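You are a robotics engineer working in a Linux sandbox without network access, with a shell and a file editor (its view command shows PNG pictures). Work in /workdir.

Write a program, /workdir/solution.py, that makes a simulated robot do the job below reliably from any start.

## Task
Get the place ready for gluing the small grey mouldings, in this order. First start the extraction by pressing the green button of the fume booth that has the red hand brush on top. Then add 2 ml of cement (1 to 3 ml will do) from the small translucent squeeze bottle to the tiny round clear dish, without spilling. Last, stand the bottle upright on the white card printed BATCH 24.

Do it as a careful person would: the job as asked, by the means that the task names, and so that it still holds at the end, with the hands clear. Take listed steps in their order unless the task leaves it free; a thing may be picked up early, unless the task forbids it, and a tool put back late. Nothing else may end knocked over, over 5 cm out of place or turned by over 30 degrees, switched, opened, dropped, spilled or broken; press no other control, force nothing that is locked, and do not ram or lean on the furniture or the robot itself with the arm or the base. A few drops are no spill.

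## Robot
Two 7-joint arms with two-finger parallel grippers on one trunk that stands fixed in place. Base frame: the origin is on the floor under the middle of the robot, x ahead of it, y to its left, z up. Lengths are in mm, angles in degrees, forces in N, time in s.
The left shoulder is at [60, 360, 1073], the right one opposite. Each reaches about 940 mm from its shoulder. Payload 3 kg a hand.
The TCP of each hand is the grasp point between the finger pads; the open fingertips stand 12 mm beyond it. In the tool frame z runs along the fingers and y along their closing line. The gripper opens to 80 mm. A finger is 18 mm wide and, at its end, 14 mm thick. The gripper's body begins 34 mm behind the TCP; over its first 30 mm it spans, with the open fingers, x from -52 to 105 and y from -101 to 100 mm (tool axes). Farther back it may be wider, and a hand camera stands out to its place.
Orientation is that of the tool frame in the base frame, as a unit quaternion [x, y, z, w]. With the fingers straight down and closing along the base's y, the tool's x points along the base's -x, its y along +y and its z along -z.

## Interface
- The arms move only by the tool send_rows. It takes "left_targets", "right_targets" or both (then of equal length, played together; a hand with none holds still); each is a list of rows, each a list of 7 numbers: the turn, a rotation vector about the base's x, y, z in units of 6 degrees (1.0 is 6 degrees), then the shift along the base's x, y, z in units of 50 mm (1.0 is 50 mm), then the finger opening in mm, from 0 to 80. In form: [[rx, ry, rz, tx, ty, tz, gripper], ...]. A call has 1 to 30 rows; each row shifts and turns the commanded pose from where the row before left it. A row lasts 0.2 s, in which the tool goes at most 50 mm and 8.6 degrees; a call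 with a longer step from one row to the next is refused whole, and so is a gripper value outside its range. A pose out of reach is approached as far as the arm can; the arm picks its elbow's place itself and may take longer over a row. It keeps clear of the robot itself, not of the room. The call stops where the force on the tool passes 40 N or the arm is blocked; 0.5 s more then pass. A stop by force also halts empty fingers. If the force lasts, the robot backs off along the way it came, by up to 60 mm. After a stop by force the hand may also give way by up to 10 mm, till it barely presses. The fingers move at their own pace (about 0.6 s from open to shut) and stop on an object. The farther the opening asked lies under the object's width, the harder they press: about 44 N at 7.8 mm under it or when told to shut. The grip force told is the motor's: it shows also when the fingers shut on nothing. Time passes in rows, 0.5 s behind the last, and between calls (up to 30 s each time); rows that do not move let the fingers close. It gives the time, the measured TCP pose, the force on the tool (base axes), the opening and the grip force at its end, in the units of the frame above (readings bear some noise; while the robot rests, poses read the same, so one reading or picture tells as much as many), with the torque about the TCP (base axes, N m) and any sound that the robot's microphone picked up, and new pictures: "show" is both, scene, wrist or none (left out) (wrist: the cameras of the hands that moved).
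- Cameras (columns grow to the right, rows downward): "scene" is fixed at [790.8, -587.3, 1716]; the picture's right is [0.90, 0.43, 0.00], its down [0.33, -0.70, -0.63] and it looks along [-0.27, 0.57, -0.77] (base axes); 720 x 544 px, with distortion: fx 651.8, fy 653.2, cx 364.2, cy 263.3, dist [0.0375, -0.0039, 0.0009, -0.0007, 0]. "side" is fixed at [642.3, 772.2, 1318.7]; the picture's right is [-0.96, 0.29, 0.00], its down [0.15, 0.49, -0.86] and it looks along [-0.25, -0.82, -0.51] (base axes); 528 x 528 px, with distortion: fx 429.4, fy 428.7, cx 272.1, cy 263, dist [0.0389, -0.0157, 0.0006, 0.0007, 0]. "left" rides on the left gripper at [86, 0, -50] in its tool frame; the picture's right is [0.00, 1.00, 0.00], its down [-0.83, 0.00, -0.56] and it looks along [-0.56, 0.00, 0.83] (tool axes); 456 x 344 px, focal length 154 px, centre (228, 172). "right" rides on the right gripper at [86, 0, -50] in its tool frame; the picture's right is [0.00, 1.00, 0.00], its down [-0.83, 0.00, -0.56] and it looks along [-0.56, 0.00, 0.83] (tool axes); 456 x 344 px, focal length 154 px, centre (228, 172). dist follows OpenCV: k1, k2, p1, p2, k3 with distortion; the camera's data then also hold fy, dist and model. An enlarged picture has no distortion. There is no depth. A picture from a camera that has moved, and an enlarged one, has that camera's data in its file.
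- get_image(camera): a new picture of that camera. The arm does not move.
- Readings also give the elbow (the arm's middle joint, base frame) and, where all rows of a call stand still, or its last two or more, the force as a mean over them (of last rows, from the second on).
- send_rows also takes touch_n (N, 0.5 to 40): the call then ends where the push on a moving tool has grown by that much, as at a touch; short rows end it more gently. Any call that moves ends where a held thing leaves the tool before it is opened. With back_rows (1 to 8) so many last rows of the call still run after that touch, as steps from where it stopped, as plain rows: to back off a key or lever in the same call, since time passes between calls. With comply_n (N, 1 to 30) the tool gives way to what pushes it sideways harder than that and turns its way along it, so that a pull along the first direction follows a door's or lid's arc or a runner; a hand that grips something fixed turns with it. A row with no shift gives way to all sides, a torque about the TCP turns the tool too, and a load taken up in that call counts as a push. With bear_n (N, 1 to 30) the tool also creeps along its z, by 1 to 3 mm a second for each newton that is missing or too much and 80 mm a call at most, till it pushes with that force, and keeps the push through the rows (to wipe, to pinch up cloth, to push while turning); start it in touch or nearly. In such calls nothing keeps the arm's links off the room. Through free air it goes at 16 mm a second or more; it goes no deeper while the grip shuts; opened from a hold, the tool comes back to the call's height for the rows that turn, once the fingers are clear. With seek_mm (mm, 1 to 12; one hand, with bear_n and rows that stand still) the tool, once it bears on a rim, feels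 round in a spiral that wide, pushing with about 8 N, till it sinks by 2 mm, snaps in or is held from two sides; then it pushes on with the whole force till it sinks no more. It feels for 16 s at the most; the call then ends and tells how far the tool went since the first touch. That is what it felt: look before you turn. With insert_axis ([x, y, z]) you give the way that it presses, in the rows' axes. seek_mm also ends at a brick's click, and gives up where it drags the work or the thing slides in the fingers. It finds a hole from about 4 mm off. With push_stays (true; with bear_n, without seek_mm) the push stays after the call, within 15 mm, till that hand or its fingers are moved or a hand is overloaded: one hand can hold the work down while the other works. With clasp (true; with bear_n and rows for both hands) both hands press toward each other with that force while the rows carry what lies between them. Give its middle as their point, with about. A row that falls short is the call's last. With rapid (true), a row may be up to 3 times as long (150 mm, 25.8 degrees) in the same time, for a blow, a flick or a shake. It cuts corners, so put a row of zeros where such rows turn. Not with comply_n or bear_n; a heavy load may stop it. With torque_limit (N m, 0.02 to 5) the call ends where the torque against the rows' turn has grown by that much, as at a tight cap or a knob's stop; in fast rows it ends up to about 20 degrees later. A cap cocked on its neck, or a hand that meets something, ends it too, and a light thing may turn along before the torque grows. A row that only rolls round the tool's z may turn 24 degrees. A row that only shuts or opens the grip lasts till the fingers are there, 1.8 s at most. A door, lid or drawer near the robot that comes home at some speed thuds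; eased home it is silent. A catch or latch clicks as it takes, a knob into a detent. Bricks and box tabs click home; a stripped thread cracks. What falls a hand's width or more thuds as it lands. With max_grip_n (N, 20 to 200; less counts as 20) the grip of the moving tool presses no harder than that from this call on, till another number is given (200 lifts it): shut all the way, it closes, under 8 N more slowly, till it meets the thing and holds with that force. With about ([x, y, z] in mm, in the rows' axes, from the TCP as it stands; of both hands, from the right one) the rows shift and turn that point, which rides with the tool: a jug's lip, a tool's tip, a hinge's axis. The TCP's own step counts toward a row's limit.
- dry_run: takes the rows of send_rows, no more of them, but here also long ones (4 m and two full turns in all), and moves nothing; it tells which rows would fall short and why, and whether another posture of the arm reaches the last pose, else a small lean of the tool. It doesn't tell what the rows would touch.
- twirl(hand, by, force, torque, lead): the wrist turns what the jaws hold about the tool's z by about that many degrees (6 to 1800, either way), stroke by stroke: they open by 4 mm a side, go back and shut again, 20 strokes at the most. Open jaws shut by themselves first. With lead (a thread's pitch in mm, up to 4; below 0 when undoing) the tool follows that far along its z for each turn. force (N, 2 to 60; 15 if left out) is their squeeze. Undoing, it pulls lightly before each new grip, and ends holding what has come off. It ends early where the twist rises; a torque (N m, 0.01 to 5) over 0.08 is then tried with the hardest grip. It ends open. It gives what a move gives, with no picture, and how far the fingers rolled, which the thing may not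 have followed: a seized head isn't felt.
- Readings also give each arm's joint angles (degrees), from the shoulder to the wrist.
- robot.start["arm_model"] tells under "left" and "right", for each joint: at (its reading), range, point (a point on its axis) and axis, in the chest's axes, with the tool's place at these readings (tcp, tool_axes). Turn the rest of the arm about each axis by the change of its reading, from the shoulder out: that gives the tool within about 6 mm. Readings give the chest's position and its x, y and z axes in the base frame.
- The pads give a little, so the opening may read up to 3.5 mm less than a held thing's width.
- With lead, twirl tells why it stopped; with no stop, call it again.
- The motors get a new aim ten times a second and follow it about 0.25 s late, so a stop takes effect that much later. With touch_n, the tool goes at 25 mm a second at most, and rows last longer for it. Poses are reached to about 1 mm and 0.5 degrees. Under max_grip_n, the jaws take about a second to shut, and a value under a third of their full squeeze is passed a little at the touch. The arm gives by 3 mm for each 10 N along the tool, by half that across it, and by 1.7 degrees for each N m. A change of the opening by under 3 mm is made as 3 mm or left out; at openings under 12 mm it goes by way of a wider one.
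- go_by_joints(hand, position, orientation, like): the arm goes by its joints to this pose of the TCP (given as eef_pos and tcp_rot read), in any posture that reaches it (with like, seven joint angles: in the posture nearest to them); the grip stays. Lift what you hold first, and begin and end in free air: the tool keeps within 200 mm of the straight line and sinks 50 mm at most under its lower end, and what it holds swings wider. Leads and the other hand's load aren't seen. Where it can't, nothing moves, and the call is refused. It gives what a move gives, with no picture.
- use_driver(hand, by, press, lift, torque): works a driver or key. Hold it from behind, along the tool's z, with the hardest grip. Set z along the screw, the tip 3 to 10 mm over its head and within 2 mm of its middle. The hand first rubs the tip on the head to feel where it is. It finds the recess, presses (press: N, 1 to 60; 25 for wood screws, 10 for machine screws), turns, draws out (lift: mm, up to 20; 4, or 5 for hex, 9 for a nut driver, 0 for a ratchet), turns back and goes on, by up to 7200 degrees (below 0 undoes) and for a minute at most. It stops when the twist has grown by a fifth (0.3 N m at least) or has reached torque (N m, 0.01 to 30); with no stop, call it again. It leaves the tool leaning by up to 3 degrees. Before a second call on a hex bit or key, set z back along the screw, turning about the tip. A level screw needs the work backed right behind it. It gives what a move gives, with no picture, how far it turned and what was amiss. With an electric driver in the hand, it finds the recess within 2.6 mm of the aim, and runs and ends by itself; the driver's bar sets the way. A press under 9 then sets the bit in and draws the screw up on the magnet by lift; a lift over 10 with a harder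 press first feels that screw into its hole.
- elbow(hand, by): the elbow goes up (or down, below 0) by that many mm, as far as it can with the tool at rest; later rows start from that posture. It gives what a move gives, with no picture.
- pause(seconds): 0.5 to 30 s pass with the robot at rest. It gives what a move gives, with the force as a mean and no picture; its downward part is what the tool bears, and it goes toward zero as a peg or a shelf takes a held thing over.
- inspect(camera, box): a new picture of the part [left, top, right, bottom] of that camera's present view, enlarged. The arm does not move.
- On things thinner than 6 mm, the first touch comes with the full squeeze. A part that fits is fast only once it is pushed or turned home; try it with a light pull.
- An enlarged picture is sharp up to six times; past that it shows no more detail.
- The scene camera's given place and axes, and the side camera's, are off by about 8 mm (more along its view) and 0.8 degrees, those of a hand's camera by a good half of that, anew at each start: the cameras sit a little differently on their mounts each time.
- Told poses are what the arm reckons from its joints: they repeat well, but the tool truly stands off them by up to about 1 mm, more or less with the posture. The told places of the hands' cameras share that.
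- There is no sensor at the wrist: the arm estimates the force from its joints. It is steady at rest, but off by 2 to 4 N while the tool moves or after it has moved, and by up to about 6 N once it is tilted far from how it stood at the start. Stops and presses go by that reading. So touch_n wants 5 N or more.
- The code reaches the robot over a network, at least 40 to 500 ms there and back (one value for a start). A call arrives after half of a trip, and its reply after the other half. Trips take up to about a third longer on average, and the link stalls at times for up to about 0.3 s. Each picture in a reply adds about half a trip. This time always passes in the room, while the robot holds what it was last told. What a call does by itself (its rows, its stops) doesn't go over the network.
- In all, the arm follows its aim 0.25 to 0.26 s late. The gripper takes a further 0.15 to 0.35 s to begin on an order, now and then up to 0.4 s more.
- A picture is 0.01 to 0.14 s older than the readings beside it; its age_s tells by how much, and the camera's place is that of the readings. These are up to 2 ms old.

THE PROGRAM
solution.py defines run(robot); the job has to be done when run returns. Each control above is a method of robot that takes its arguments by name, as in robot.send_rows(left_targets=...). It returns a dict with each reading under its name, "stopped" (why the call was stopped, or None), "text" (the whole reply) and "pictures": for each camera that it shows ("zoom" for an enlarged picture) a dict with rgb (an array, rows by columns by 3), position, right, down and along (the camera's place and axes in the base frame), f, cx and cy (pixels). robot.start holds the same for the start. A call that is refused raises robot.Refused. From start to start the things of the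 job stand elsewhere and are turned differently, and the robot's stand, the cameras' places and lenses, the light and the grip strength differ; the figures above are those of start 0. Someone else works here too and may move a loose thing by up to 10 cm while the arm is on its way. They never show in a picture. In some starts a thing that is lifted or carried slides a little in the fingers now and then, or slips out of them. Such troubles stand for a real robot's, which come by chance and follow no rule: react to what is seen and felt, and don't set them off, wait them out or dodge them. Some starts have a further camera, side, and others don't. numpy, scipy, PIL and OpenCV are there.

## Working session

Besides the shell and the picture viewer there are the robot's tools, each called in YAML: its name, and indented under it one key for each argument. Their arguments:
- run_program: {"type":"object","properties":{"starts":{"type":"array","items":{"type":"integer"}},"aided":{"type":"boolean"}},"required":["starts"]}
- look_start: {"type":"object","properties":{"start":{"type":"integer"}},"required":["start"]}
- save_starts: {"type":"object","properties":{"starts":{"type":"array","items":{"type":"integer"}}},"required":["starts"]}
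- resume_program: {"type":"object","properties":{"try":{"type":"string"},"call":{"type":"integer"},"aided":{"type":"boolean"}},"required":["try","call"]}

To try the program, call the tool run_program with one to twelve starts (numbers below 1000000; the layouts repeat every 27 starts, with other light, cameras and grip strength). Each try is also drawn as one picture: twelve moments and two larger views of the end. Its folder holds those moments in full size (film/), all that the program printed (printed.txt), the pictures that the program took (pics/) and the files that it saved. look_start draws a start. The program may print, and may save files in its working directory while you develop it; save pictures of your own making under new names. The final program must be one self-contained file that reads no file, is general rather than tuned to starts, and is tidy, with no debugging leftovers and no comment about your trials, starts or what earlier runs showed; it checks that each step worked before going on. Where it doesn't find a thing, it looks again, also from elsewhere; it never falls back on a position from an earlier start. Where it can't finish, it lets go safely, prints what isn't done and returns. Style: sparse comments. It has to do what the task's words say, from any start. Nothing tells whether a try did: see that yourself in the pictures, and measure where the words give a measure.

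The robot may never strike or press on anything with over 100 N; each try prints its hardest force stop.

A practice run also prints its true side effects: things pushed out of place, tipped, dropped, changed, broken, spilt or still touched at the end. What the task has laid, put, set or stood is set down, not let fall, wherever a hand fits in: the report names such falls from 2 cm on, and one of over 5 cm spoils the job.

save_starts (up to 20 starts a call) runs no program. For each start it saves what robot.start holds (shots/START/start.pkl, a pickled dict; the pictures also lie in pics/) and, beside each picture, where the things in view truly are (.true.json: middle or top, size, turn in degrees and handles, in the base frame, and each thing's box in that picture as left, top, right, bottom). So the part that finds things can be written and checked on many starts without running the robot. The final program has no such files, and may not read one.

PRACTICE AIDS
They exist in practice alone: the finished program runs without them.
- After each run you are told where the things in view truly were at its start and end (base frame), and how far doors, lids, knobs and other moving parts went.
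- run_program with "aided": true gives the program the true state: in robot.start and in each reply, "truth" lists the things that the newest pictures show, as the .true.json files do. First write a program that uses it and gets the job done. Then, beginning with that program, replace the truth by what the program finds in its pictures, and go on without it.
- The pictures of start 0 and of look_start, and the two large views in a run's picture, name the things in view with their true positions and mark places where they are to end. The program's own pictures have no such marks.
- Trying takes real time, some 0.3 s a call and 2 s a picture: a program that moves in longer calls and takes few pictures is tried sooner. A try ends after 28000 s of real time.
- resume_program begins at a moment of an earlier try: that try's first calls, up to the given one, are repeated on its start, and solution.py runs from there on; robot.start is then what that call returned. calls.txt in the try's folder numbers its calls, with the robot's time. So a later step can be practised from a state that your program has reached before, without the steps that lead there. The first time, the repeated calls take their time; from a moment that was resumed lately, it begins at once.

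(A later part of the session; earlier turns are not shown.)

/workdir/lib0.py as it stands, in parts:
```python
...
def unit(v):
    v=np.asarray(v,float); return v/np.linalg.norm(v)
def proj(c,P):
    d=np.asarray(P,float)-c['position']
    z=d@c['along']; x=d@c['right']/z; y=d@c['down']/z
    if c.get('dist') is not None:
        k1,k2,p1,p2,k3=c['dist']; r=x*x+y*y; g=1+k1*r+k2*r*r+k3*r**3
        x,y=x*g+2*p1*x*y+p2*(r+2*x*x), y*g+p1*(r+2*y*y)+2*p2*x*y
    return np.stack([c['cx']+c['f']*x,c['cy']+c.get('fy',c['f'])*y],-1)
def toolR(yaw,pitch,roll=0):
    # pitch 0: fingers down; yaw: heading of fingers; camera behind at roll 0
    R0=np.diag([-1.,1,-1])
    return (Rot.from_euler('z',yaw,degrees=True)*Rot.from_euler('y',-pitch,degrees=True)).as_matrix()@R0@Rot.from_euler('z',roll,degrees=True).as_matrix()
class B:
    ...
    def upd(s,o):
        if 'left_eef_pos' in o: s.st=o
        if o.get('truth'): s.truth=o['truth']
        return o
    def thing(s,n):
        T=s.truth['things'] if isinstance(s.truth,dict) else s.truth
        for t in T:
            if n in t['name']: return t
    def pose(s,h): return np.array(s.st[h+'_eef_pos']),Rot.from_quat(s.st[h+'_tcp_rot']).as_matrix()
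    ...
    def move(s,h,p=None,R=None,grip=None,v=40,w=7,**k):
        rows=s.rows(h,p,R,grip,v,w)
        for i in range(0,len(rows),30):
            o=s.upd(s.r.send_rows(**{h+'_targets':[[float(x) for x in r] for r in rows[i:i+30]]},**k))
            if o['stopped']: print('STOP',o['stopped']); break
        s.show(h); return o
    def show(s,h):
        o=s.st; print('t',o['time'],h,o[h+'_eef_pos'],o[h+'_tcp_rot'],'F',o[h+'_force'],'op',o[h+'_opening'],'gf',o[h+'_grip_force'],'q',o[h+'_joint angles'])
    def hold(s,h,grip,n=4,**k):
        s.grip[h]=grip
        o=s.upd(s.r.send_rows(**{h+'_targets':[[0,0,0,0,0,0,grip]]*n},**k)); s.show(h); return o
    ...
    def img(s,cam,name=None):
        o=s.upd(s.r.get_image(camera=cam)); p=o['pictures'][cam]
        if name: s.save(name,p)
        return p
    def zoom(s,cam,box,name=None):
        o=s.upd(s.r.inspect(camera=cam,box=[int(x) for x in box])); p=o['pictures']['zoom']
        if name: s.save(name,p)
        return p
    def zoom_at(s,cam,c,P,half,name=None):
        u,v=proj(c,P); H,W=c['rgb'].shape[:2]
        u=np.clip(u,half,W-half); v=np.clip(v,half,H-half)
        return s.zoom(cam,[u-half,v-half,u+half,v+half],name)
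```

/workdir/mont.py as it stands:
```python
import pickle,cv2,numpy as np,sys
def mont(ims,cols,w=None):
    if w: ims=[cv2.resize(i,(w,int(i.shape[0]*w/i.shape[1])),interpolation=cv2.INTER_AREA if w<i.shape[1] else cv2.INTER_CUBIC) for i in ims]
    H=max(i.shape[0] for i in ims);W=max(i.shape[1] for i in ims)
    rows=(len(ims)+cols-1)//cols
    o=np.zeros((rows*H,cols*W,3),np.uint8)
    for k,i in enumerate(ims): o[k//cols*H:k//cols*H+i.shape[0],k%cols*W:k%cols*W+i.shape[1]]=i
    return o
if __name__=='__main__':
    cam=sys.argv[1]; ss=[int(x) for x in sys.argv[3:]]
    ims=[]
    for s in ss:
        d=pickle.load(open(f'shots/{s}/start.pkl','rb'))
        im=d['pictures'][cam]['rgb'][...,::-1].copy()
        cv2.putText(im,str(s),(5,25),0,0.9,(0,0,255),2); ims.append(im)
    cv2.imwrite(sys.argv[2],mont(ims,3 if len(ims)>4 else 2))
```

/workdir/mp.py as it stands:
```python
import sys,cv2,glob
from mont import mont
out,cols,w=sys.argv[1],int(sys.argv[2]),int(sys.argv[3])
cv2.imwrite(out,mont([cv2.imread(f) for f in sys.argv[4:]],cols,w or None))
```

View /workdir/view/a.png

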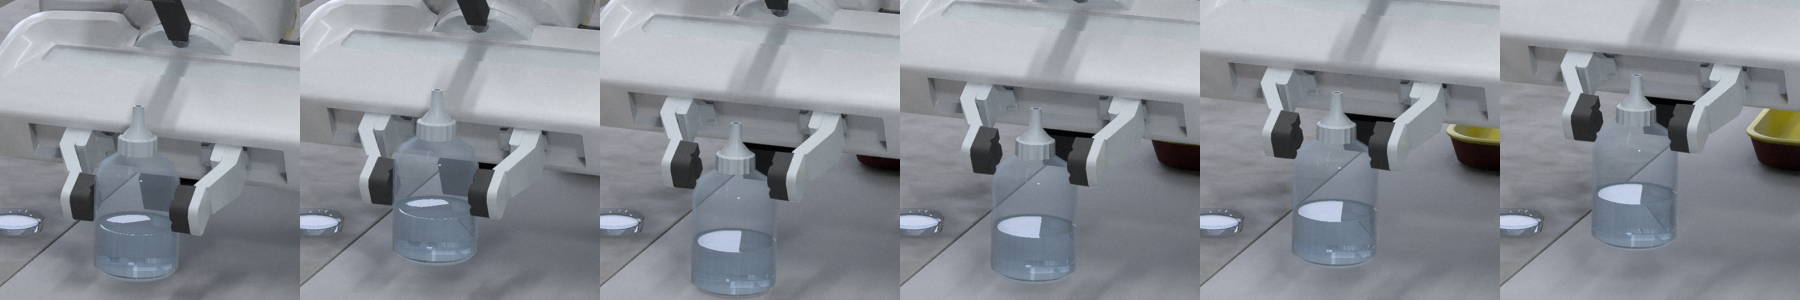

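```bash
cd /workdir; cat > e9.py <<'E'
def run(robot):
    b=B(robot); b.grip['left']=38
    dish=np.array([473,316,753.])
    b.move('left',None,toolR(-90,0,180)); b.move('left',None,toolR(0,0,0)); b.move('left',None,toolR(-90,15,0))
    print(b.thing('bottle'))
    noz=46*np.array([np.sin(np.radians(62)),0,-np.cos(np.radians(62))])
    aim=np.array([dish[0],dish[1]-4,787.])
    for a in (15,25):
        R=toolR(-90,a,0); b.move('left',aim-R@noz,R,v=20,w=3)
    for a in (50,):
        R=toolR(-90,a,0); b.move('left',aim-R@noz,R,v=20,w=7)
        c=b.img('left')
    k=[0]
    def look():
        b.zoom_at('left',c,dish,50,'z%02d'%k[0]); k[0]+=1
    for f in (0,20,23,200):
        if f: b.hold('left',20,1,max_grip_n=f)
        look()
        for t in (1,3,10):
            b.upd(robot.pause(seconds=t)); look()
    b.img('left')
E
cat lib0.py e9.py > solution.py
```

```text
(no output)
```

resume_program:
  try: "005_start2"
  call: 11
  aided: true

```text
start 2: the program ran to its end; ended at 104 s after 39 calls; force stops 0; side effects: glue bottle tipped; harm booked: pinch n (glue bottle, law squeeze: 0.0 to 25.4); glue bottle is still touched; picture: runs/012_start2/film.png
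truly, at the start (base frame, mm): green start button of the left fume booth middle [844.0, -213.0, 898.0], slid to -0.0 (shut 0.0, open 4.0); squeeze bottle of plastic cement middle [562.0, 254.0, 791.0], turned 67.0 degrees; clear cement dish middle [473.0, 316.0, 753.0], turned -9.0 degrees; batch card middle [364.0, 299.0, 751.0], turned 97.0 degrees; red stop button of the left fume booth middle [844.0, -219.0, 985.0], slid to -0.0 (shut 0.0, open 4.0); big blue parts bin middle [639.0, -307.0, 790.0], turned -95.0 degrees; black-headed moulding middle [654.0, -55.0, 754.0], turned 80.0 degrees; black-headed moulding middle [642.0, -37.0, 754.0], turned -130.0 degrees; black-headed moulding middle [677.0, -48.0, 754.0], turned -80.0 degrees; cone peg middle [586.0, 204.0, 752.0], turned 150.0 degrees; cone peg middle [606.0, 220.0, 752.0], turned -70.0 degrees; fan speed knob of the left fume booth middle [841.0, -219.0, 820.0], turned to 0.0 degrees (shut 0.0, open 120.0); cone peg middle [602.0, 201.0, 752.0], turned 160.0 degrees; black-headed moulding middle [628.0, -21.0, 754.0], turned 170.0 degrees; cone peg middle [620.0, 221.0, 752.0], turned 10.0 degrees; black-headed moulding middle [688.0, -37.0, 754.0], turned -60.0 degrees
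truly, at the end (base frame, mm): green start button of the left fume booth middle [844.0, -213.0, 898.0], slid to -0.0 (shut 0.0, open 4.0); squeeze bottle of plastic cement middle [473.0, 274.0, 803.0], turned 139.0 degrees; clear cement dish middle [473.0, 316.0, 753.0], turned -9.0 degrees; batch card middle [364.0, 299.0, 751.0], turned 97.0 degrees; cone peg middle [586.0, 204.0, 752.0], turned 150.0 degrees; cone peg middle [606.0, 220.0, 752.0], turned -70.0 degrees; cone peg middle [602.0, 201.0, 752.0], turned 160.0 degrees; cone peg middle [594.0, 187.0, 752.0], turned -30.0 degrees; cone peg middle [586.0, 173.0, 752.0], turned 70.0 degrees; cone peg middle [620.0, 221.0, 752.0], turned 10.0 degrees; cone peg middle [615.0, 195.0, 752.0], turned -10.0 degrees; cone peg middle [607.0, 181.0, 752.0], turned 25.0 degrees; cone peg middle [632.0, 208.0, 752.0], turned -120.0 degrees; cone peg middle [609.0, 163.0, 752.0], turned -140.0 degrees; cone peg middle [630.0, 192.0, 752.0], turned 110.0 degrees; plain-headed moulding middle [650.0, 277.0, 754.0], turned -65.0 degrees
truly, parts that move: green start button of the left fume booth slides from 0 (shut) to 4 (open) mm: -0 at the start, -0 to -0 on the way, -0 at the end; red stop button of the left fume booth slides from 0 (shut) to 4 (open) mm: -0 at the start, -0 to -0 on the way, -0 at the end; fan speed knob of the left fume booth turns from 0 (shut) to 120 (open) degrees: 0 at the start, 0 to 0 on the way, 0 at the end
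t 20.4 left [563.0, 254.9, 887.1] [-0.706, 0.708, 0.001, -0.002] F [-0.4, 0.4, 0.1] op 41.2 gf 12.6 q [21.4, 11.5, -9.4, 134.6, 3.6, 34.2, 99.1]
t 23.7 left [561.8, 253.8, 886.6] [-0.001, 1.0, 0.001, -0.003] F [-0.8, -0.4, 0.9] op 41.2 gf 11.9 q [11.1, 11.4, 0.9, 134.7, -0.5, 34.3, 12.4]
t 27.2 left [562.2, 253.9, 886.7] [0.702, 0.7, -0.094, 0.094] F [-2.5, 0.2, 0.2] op 41.2 gf 12.3 q [-8.9, 11.7, 18.3, 135.8, 21.7, 32.6, -99.5]
{'name': 'squeeze bottle of plastic cement', 'centre': [562.0, 259.0, 888.0], 'size': [42.0, 42.0, 83.0], 'yaw': -152.0, 'tilt': 77, 'foot_top_z': [852.0, 924.0]}
t 29.5 left [472.6, 267.9, 777.2] [0.702, 0.7, -0.094, 0.094] F [-0.4, 0.9, 4.6] op 41.2 gf 12.1 q [-13.9, 21.0, 25.4, 149.2, 34.6, 11.0, -114.3]
t 30.9 left [472.7, 265.5, 783.9] [0.692, 0.689, -0.153, 0.15] F [-1.1, 0.4, 1.5] op 41.2 gf 12.4 q [-26.0, 22.2, 34.9, 147.6, 47.8, 16.5, -130.0]
t 32.4 left [473.7, 269.3, 804.7] [0.638, 0.644, -0.297, 0.299] F [0.9, -0.1, 0.7] op 41.2 gf 12.2 q [-45.8, 26.6, 42.5, 144.2, 60.2, 37.6, -150.8]
t 50.9 left [473.6, 269.5, 804.5] [0.64, 0.643, -0.295, 0.302] F [1.3, -0.1, 1.4] op 40.9 gf 20.2 q [-46.0, 26.6, 42.6, 144.3, 60.6, 37.5, -151.5]
t 68.8 left [473.6, 269.5, 804.5] [0.64, 0.643, -0.295, 0.302] F [1.3, -0.1, 1.4] op 40.9 gf 20.3 q [-46.0, 26.6, 42.6, 144.3, 60.6, 37.5, -151.5]
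t 87.0 left [473.6, 269.5, 804.4] [0.64, 0.643, -0.295, 0.302] F [1.3, -0.1, 1.5] op 40.9 gf 25.7 q [-46.0, 26.7, 42.6, 144.3, 60.6, 37.5, -151.5]
```

```bash
cd /workdir; d=$(ls -d runs/0*|tail -1); python3 mp.py view/a.png 4 456 $(ls $d/pics/*zoom.png | grep -v 000_) $(ls $d/pics/*left.png | grep -v 000_)
```

```text
(no output)
```

View /workdir/view/a.png

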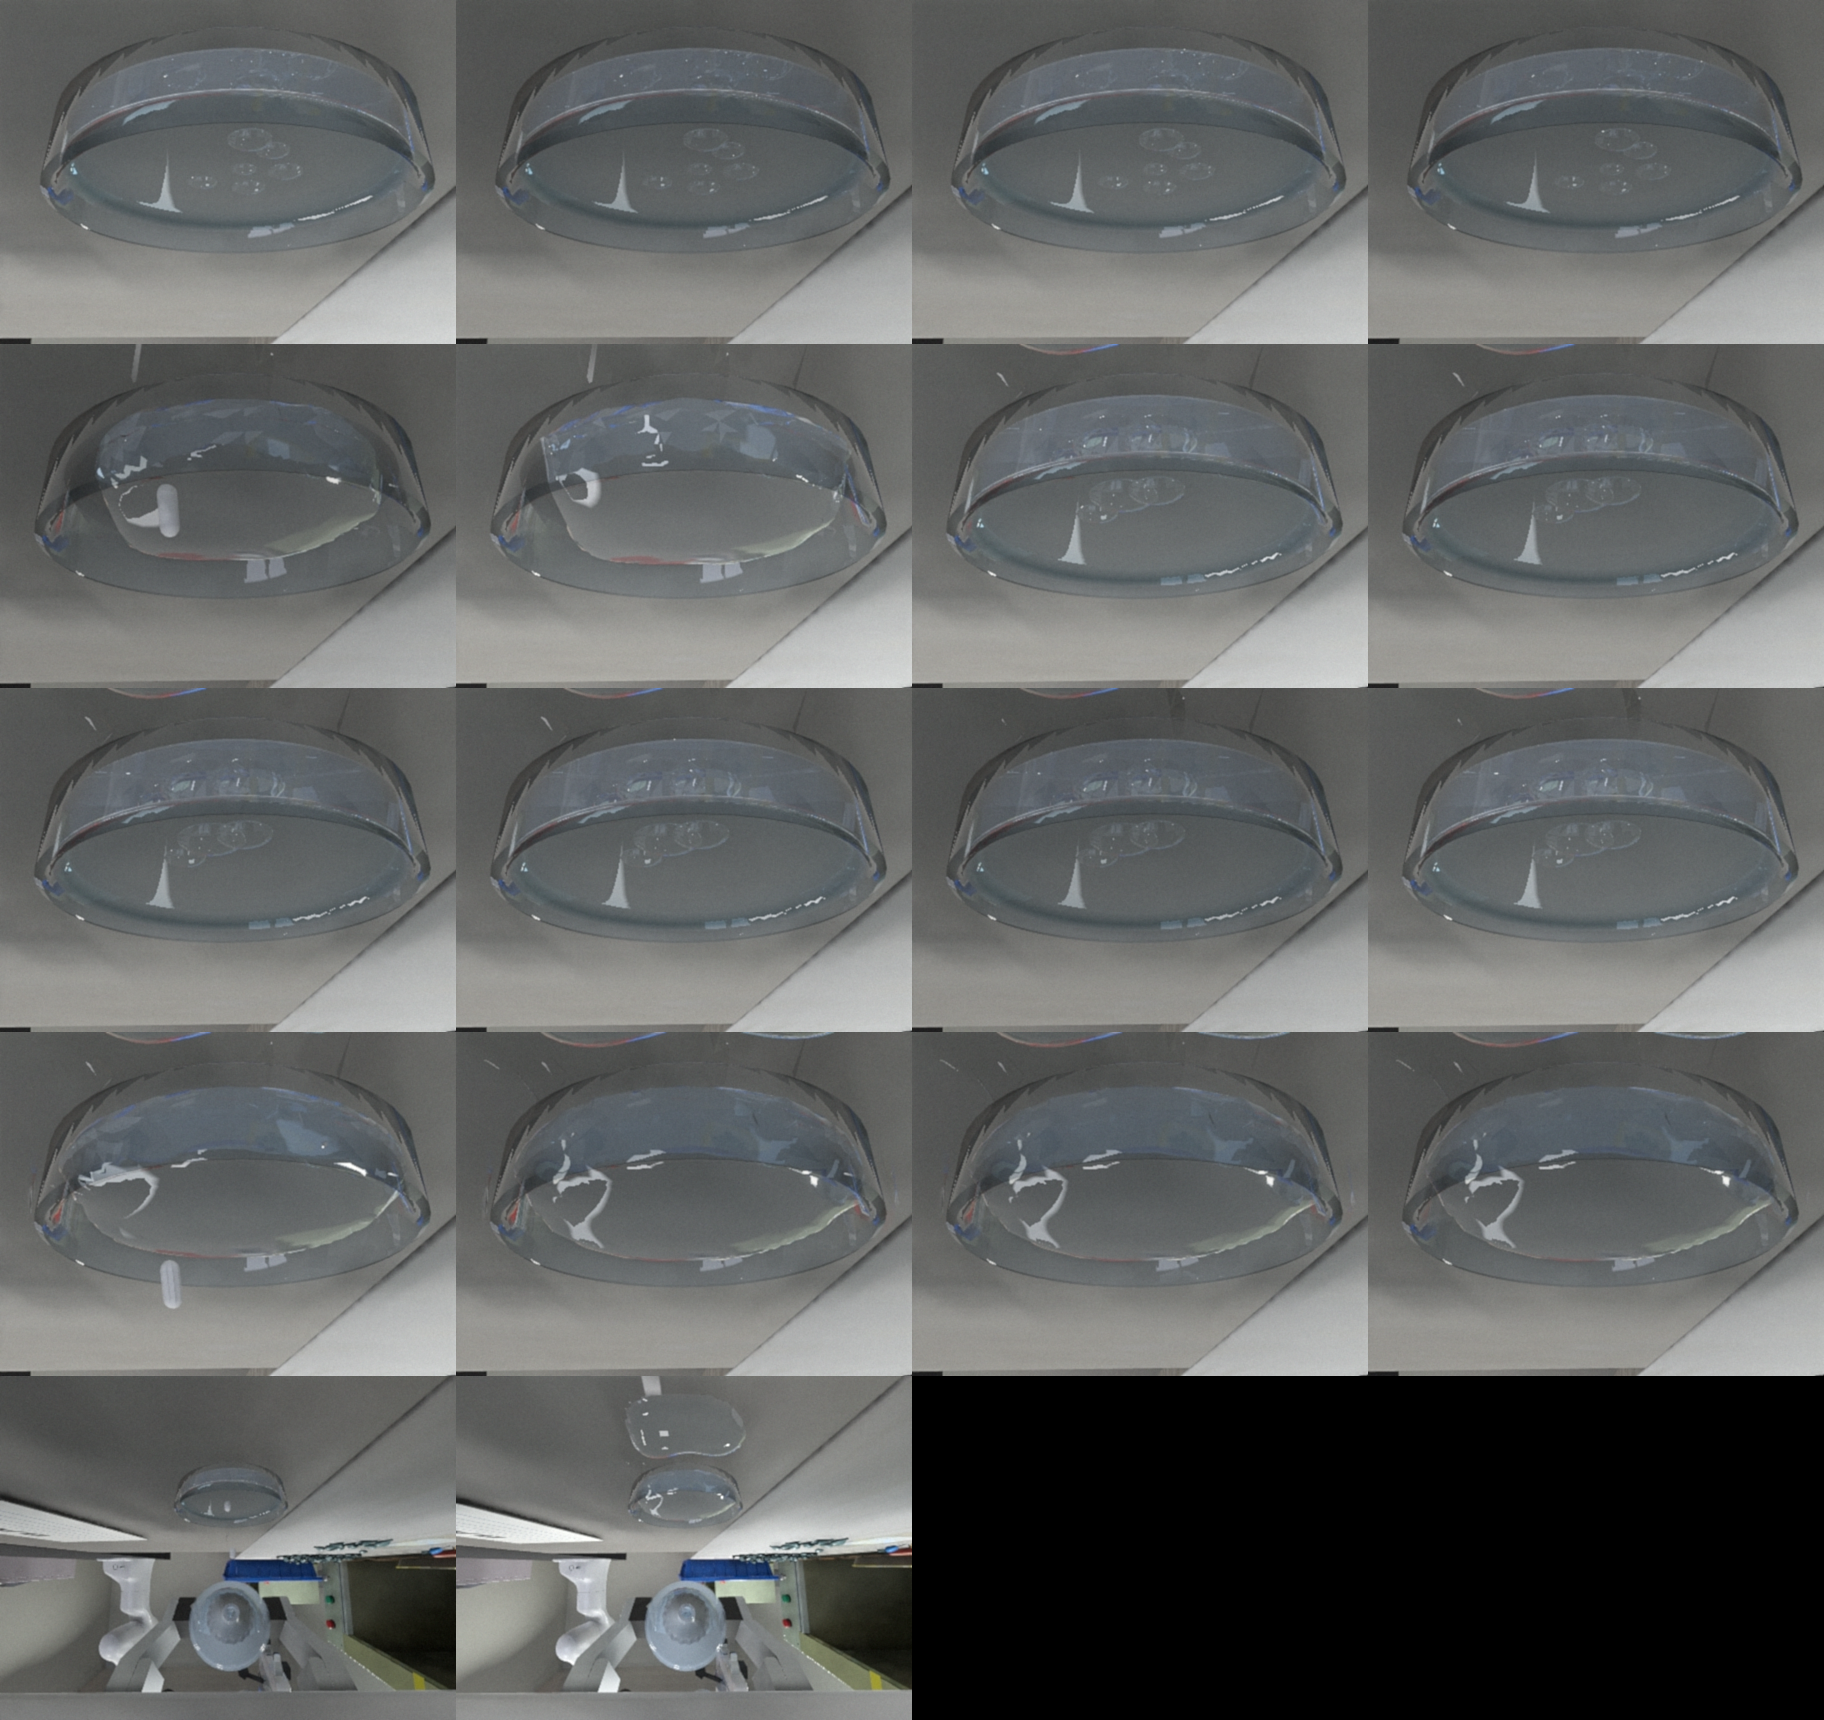

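```bash
cd /workdir; cat > ov.py <<'E'
import pickle,sys,cv2,numpy as np
from lib0 import *
from mont import mont
def ring(c,C,r,z):
    a=np.linspace(0,2*np.pi,90); return proj(c,np.c_[C[0]+r*np.cos(a),C[1]+r*np.sin(a),np.full(90,z)])
if __name__=='__main__':
  ims=[]
  for f in sys.argv[1:]:
    d=pickle.load(open(f,'rb')); c=d['pic']
    im=c['rgb'][...,::-1].astype(np.float32); m=np.median(im)
    im=np.clip((im-m)*3+128,0,255).astype(np.uint8)
    im=cv2.resize(im,None,fx=2,fy=2,interpolation=cv2.INTER_CUBIC)
    ims.append(im[::-1,::-1][120:])
  cv2.imwrite('view/a.png',mont(ims,2))
E
python3 ov.py runs/010_start2/z1.pkl runs/012_start2/z03.pkl runs/012_start2/z07.pkl runs/012_start2/z15.pkl
```

```text
(no output)
```

View /workdir/view/a.png

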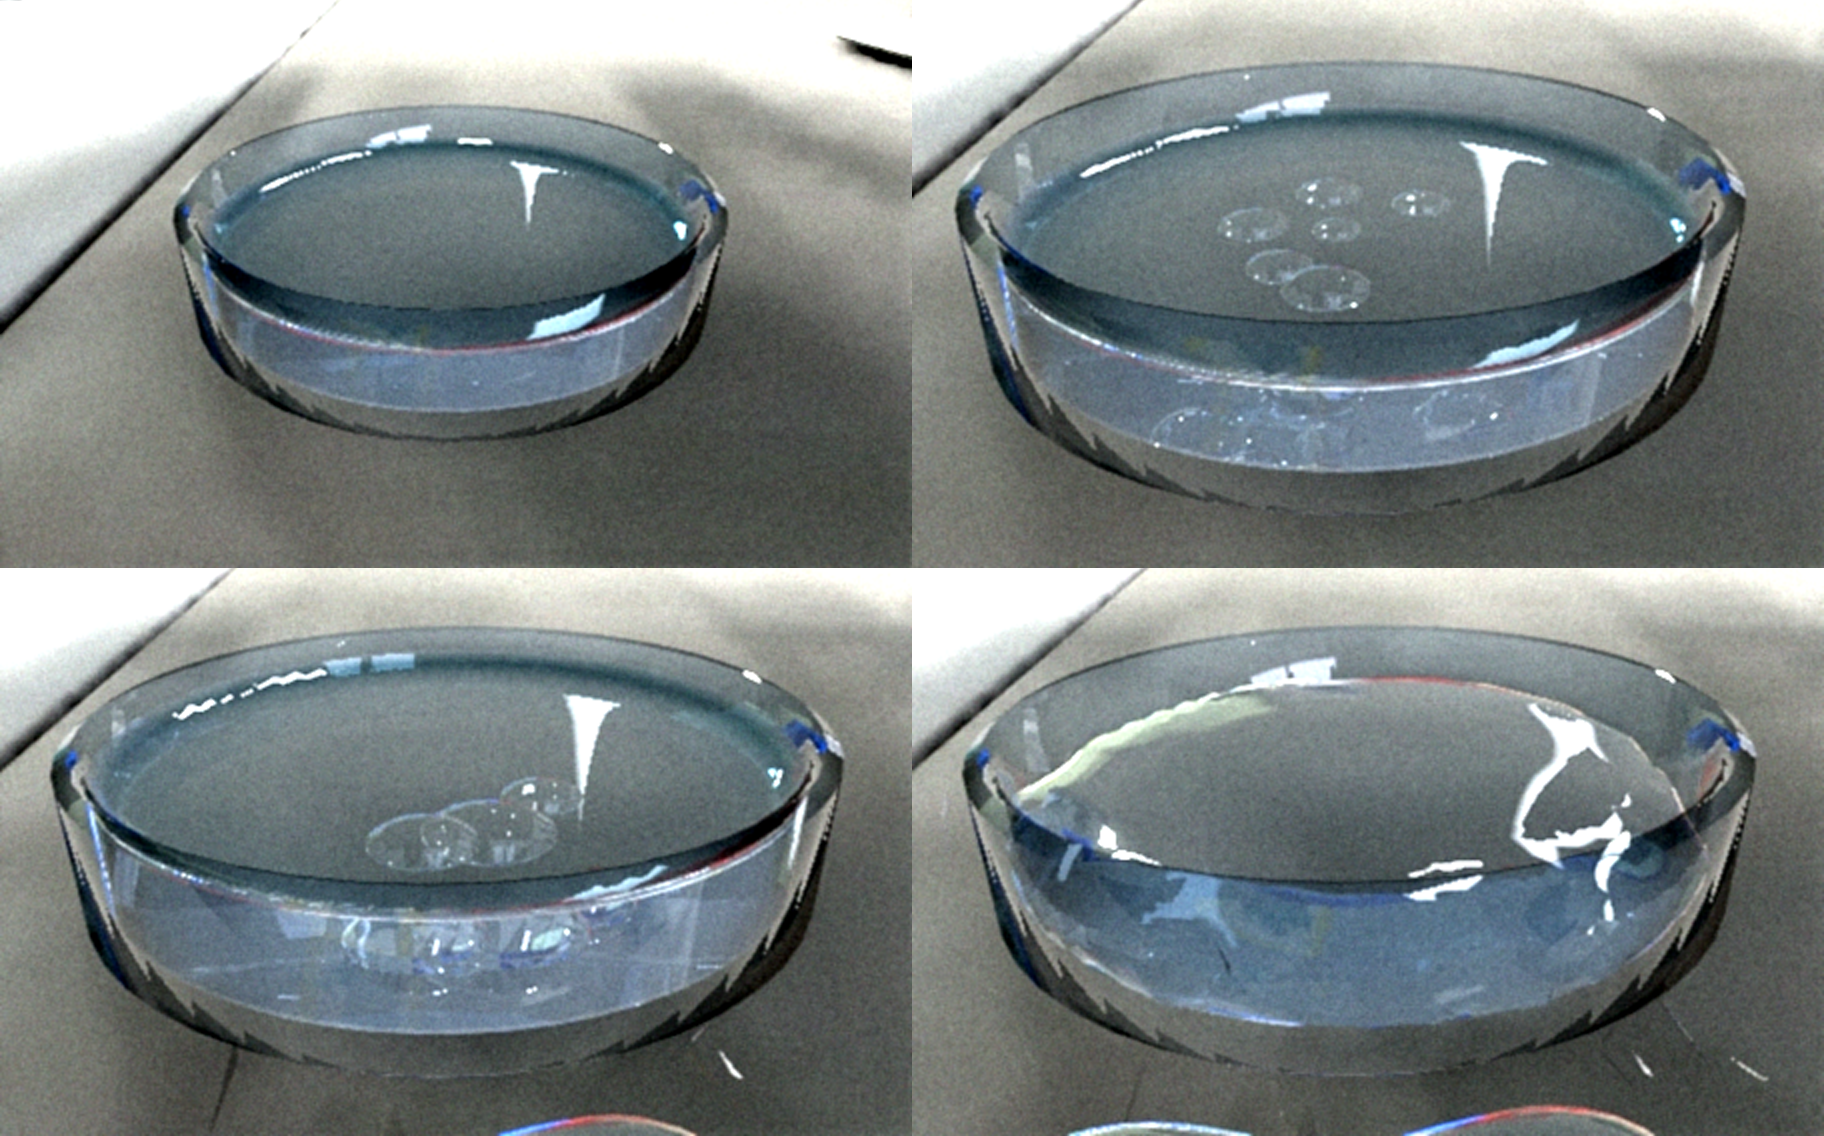

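```bash
cd /workdir; cat > e10.py <<'E'
def run(robot):
    b=B(robot); b.grip['left']=38; b.show=lambda h:None
    side=b.img('side'); g=np.array([562,254,887.]); k=[0]
    def meas():
        b.move('left',g,toolR(-90,62,180)); robot.pause(seconds=2)
        b.zoom_at('side',side,g+[0,0,0],25,'m%02d'%k[0]); k[0]+=1
    def tilt():
        b.move('left',None,toolR(-90,0,180)); b.move('left',None,toolR(0,0,0)); b.move('left',None,toolR(-90,15,0)); b.move('left',None,toolR(-90,50,0))
    def back():
        b.move('left',None,toolR(-90,15,0)); b.move('left',None,toolR(0,0,0)); b.move('left',None,toolR(-90,0,180)); meas()
    def F(f,t=4):
        if f==12: o=b.hold('left',38,1)
        else: o=b.hold('left',20,1,max_grip_n=f)
        o=b.upd(robot.pause(seconds=t)); print('F',f,o['left_grip_force'])
    meas()
    tilt(); F(12); back()
    tilt(); F(20); back()
    tilt(); F(20); back()
    tilt(); F(200); back()
    tilt(); F(200); back()
    F(12); tilt(); F(200); back()
    F(12); tilt(); F(200); F(12); F(200); back()
E
cat lib0.py e10.py > solution.py
```

```text
(no output)
```

resume_program:
  try: "005_start2"
  call: 11

```text
start 2: the program ran to its end; ended at 260 s after 96 calls; force stops 0; side effects: harm booked: pinch n (glue bottle, law squeeze: 0.0 to 25.3); spilled 7 ml or g; glue bottle is still touched; something was spilt; picture: runs/013_start2/film.png
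truly, at the start (base frame, mm): green start button of the left fume booth middle [844.0, -213.0, 898.0], slid to -0.0 (shut 0.0, open 4.0); squeeze bottle of plastic cement middle [562.0, 254.0, 791.0], turned 67.0 degrees; clear cement dish middle [473.0, 316.0, 753.0], turned -9.0 degrees; batch card middle [364.0, 299.0, 751.0], turned 97.0 degrees; red stop button of the left fume booth middle [844.0, -219.0, 985.0], slid to -0.0 (shut 0.0, open 4.0); big blue parts bin middle [639.0, -307.0, 790.0], turned -95.0 degrees; black-headed moulding middle [654.0, -55.0, 754.0], turned 80.0 degrees; black-headed moulding middle [642.0, -37.0, 754.0], turned -130.0 degrees; black-headed moulding middle [677.0, -48.0, 754.0], turned -80.0 degrees; cone peg middle [586.0, 204.0, 752.0], turned 150.0 degrees; cone peg middle [606.0, 220.0, 752.0], turned -70.0 degrees; fan speed knob of the left fume booth middle [841.0, -219.0, 820.0], turned to 0.0 degrees (shut 0.0, open 120.0); cone peg middle [602.0, 201.0, 752.0], turned 160.0 degrees; black-headed moulding middle [628.0, -21.0, 754.0], turned 170.0 degrees; cone peg middle [620.0, 221.0, 752.0], turned 10.0 degrees; black-headed moulding middle [688.0, -37.0, 754.0], turned -60.0 degrees
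truly, at the end (base frame, mm): green start button of the left fume booth middle [844.0, -213.0, 898.0], slid to -0.0 (shut 0.0, open 4.0); squeeze bottle of plastic cement middle [561.0, 254.0, 892.0], turned 64.0 degrees; clear cement dish middle [473.0, 316.0, 753.0], turned -9.0 degrees; batch card middle [364.0, 299.0, 751.0], turned 97.0 degrees; cone peg middle [586.0, 204.0, 752.0], turned 150.0 degrees; cone peg middle [606.0, 220.0, 752.0], turned -70.0 degrees; cone peg middle [602.0, 201.0, 752.0], turned 160.0 degrees; cone peg middle [620.0, 221.0, 752.0], turned 10.0 degrees; cone peg middle [594.0, 187.0, 752.0], turned -30.0 degrees; cone peg middle [632.0, 208.0, 752.0], turned -120.0 degrees; cone peg middle [615.0, 195.0, 752.0], turned -10.0 degrees; cone peg middle [586.0, 173.0, 752.0], turned 70.0 degrees; cone peg middle [607.0, 181.0, 752.0], turned 25.0 degrees; plain-headed moulding middle [650.0, 277.0, 754.0], turned -65.0 degrees; cone peg middle [630.0, 192.0, 752.0], turned 110.0 degrees; cone peg middle [609.0, 163.0, 752.0], turned -140.0 degrees
truly, parts that move: green start button of the left fume booth slides from 0 (shut) to 4 (open) mm: -0 at the start, -0 to -0 on the way, -0 at the end; red stop button of the left fume booth slides from 0 (shut) to 4 (open) mm: -0 at the start, -0 to -0 on the way, -0 at the end; fan speed knob of the left fume booth turns from 0 (shut) to 120 (open) degrees: 0 at the start, 0 to 0 on the way, 0 at the end
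F 12 11.5
F 20 20.9
F 20 20.3
F 200 26.4
F 200 26.0
F 12 13.1
F 200 26.1
F 12 13.4
F 200 25.9
F 12 13.0
F 200 25.5
```

```bash
cd /workdir; d=$(ls -d runs/0*|tail -1); python3 mp.py view/a.png 4 456 $(ls $d/pics/*zoom.png | grep -v 000_)
```

```text
(no output)
```

View /workdir/view/a.png

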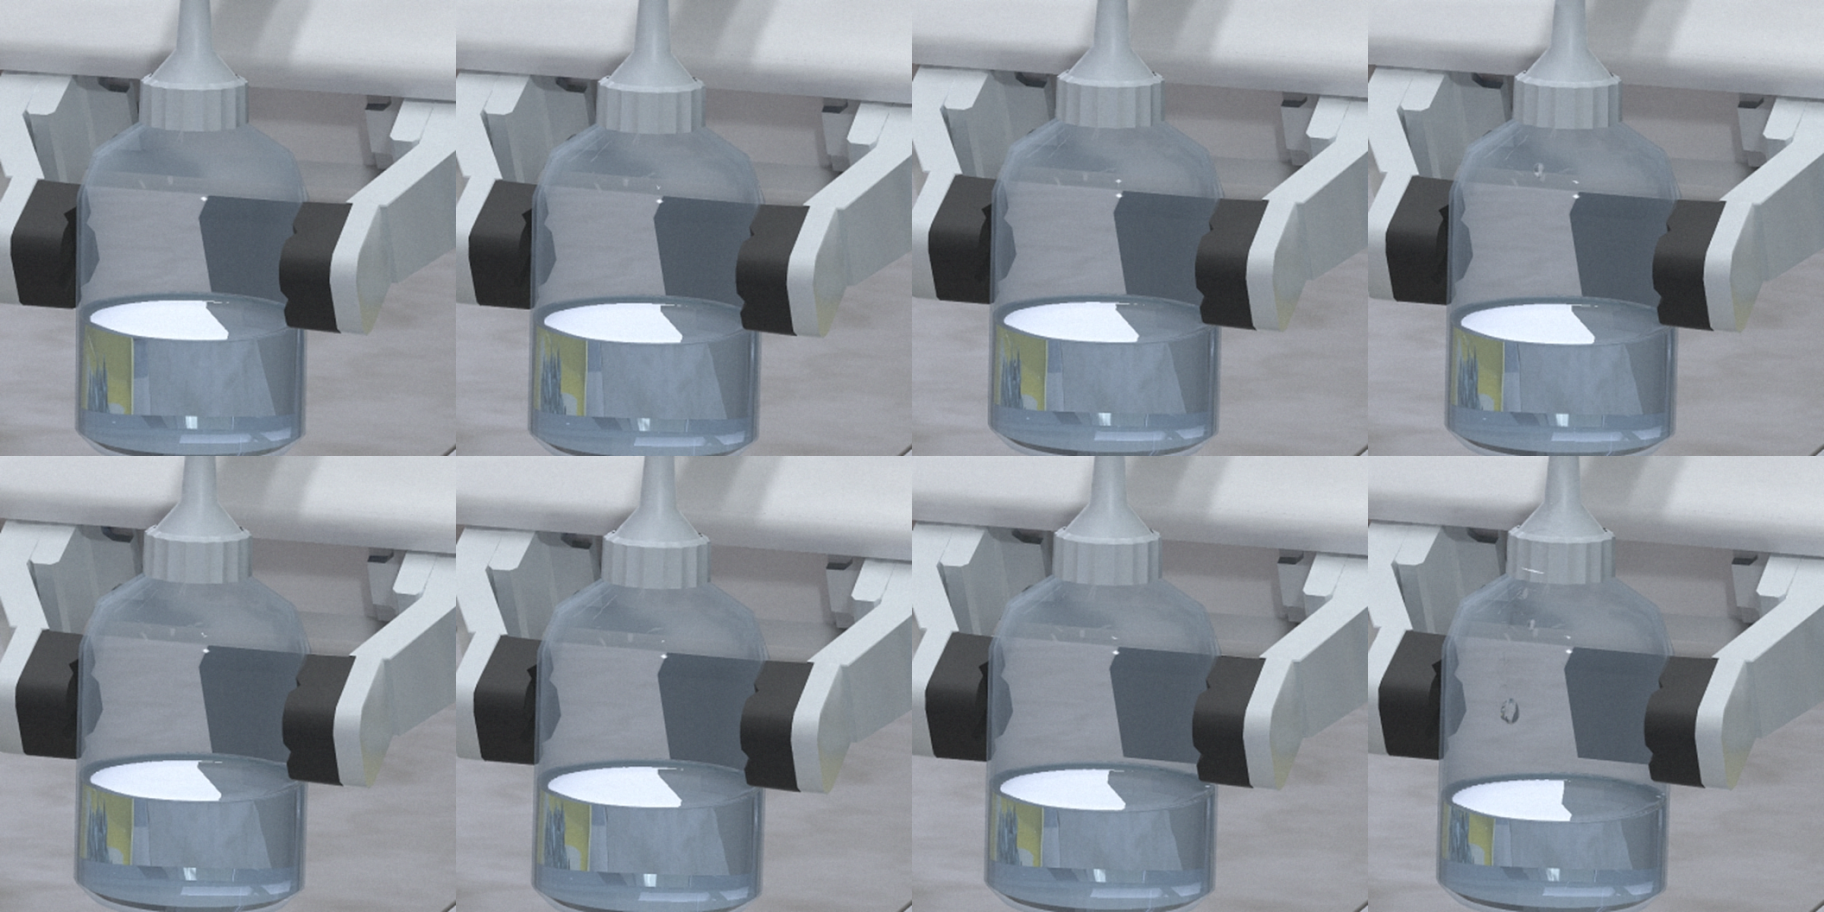

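```bash
cd /workdir; cat > lev1.py <<'E'
import pickle,sys,cv2,numpy as np,glob
fs=sorted(glob.glob(sys.argv[1]+'/m*.pkl'))
G=[cv2.cvtColor(pickle.load(open(f,'rb'))['pic']['rgb'],cv2.COLOR_RGB2GRAY).astype(np.float32) for f in fs]
def sub(r):
    y,x=np.unravel_index(r.argmax(),r.shape); f=lambda a,b,c:0.5*(a-c)/(a-2*b+c)
    return x+f(*r[y,x-1:x+2]),y+f(*r[y-1:y+2,x])
prev=None
for g in G:
    x,y=sub(cv2.matchTemplate(g,G[0][75:165,165:290],cv2.TM_CCOEFF_NORMED)); dx=int(round(x-165))
    col=g[340:440,195+dx:215+dx].mean(1); d=np.diff(col); k=d.argmin(); w=-d[k-2:k+3]; e=340+(w*np.arange(k-2,k+3)).sum()/w.sum()
    L=(e-(y-75))/(226*528/456/42)
    print(round(L,2), None if prev is None else round((L-prev)*np.pi*20.2**2/1000/np.cos(np.radians(11)),2)); prev=L
E
python3 lev1.py runs/013_start2
```

```text
62.92 None
63.06 0.19
63.93 1.13
64.17 0.31
64.59 0.55
64.77 0.24
65.98 1.58
68.22 2.92
```

```bash
cd /workdir
cat > e11.py <<'E'
def att(psi,th): return toolR(psi,th,180)
def goa(b,h,p,psi,th,cur,**k):
    p0=b.pose(h)[0]; n=int(max(abs(psi-cur[0]),abs(th-cur[1]))//45)+1
    for i in range(1,n+1):
        o=b.move(h,p0+(np.array(p)-p0)*i/n,att(cur[0]+(psi-cur[0])*i/n,cur[1]+(th-cur[1])*i/n),**k)
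    cur[:]=psi,th; return o
def run(robot):
    b=B(robot); show=b.show; b.show=lambda h:None
    t=b.thing('green start'); bt=np.array(t['handles'][0]); u=unit(t['axis']); v=np.cross([0,0,1],u); yaw=np.degrees(np.arctan2(u[1],u[0]))
    def tiles(h,name,n=2):
        c=b.img(h,name+'_full')
        for i in range(n):
            for j in range(n):
                b.zoom(h,[456*i/n,300*j/n-(0 if j==0 else 22),456*(i+1)/n,300*j/n-(0 if j==0 else 22)+344/n],f'{name}_{i}{j}')
    cur=[180,0]; h='right'
    th=75 if abs(yaw)<10 else 60
    p=bt-u*230; p[2]=1100
    goa(b,h,p,360+yaw,55,cur,grip=0); show(h)
    c=b.img(h,'booth'); b.zoom_at(h,c,bt+[0,0,40],45,'bz0'); b.zoom_at(h,c,bt+u*330+v*280+[0,0,200],60,'brush')
    R=att(360+yaw,th); tip=R@[6,0,12]
    goa(b,h,bt-u*90-tip+[0,0,30],360+yaw,th,cur); show(h)
    c=b.img(h,'near'); b.zoom_at(h,c,bt,40,'bz1')
    b.move(h,bt-u*15-tip,R); 
    o=b.move(h,bt+u*12-tip,R,v=2,touch_n=12); print(o['text'][:60],[l for l in o['text'].split('\n') if 'eft_' not in l and 'right_' not in l], o.keys()); show(h); print(b.pose(h)[0]+tip-bt)
    c=b.img(h,'in'); print(b.thing('green start'))
    o=b.move(h,bt-u*90-tip+[0,0,30],R); print([l for l in o['text'].split('\n') if 'eft_' not in l and 'right_' not in l])
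    o=b.upd(robot.pause(seconds=1)); print([l for l in o['text'].split('\n') if 'eft_' not in l and 'right_' not in l])
    b.zoom_at(h,b.img(h),bt,40,'bz2')
    goa(b,h,p,360+yaw,55,cur); goa(b,h,[350,-600,1120],180,0,cur)
    h='left'; cur=[180,0]; o=bt*[1,1,0]
    for k,(a,s,z,psi,th) in enumerate([(-400,470,1120,180,0),(-300,620,1060,270,0),(-320,300,1060,270,45),(-320,380,1060,110,-10)]):
        goa(b,h,o+u*a+v*s+[0,0,z],psi+yaw,th,cur); show(h); tiles(h,f's{k}')
E
cat lib0.py e11.py > solution.py
```

```text
(no output)
```

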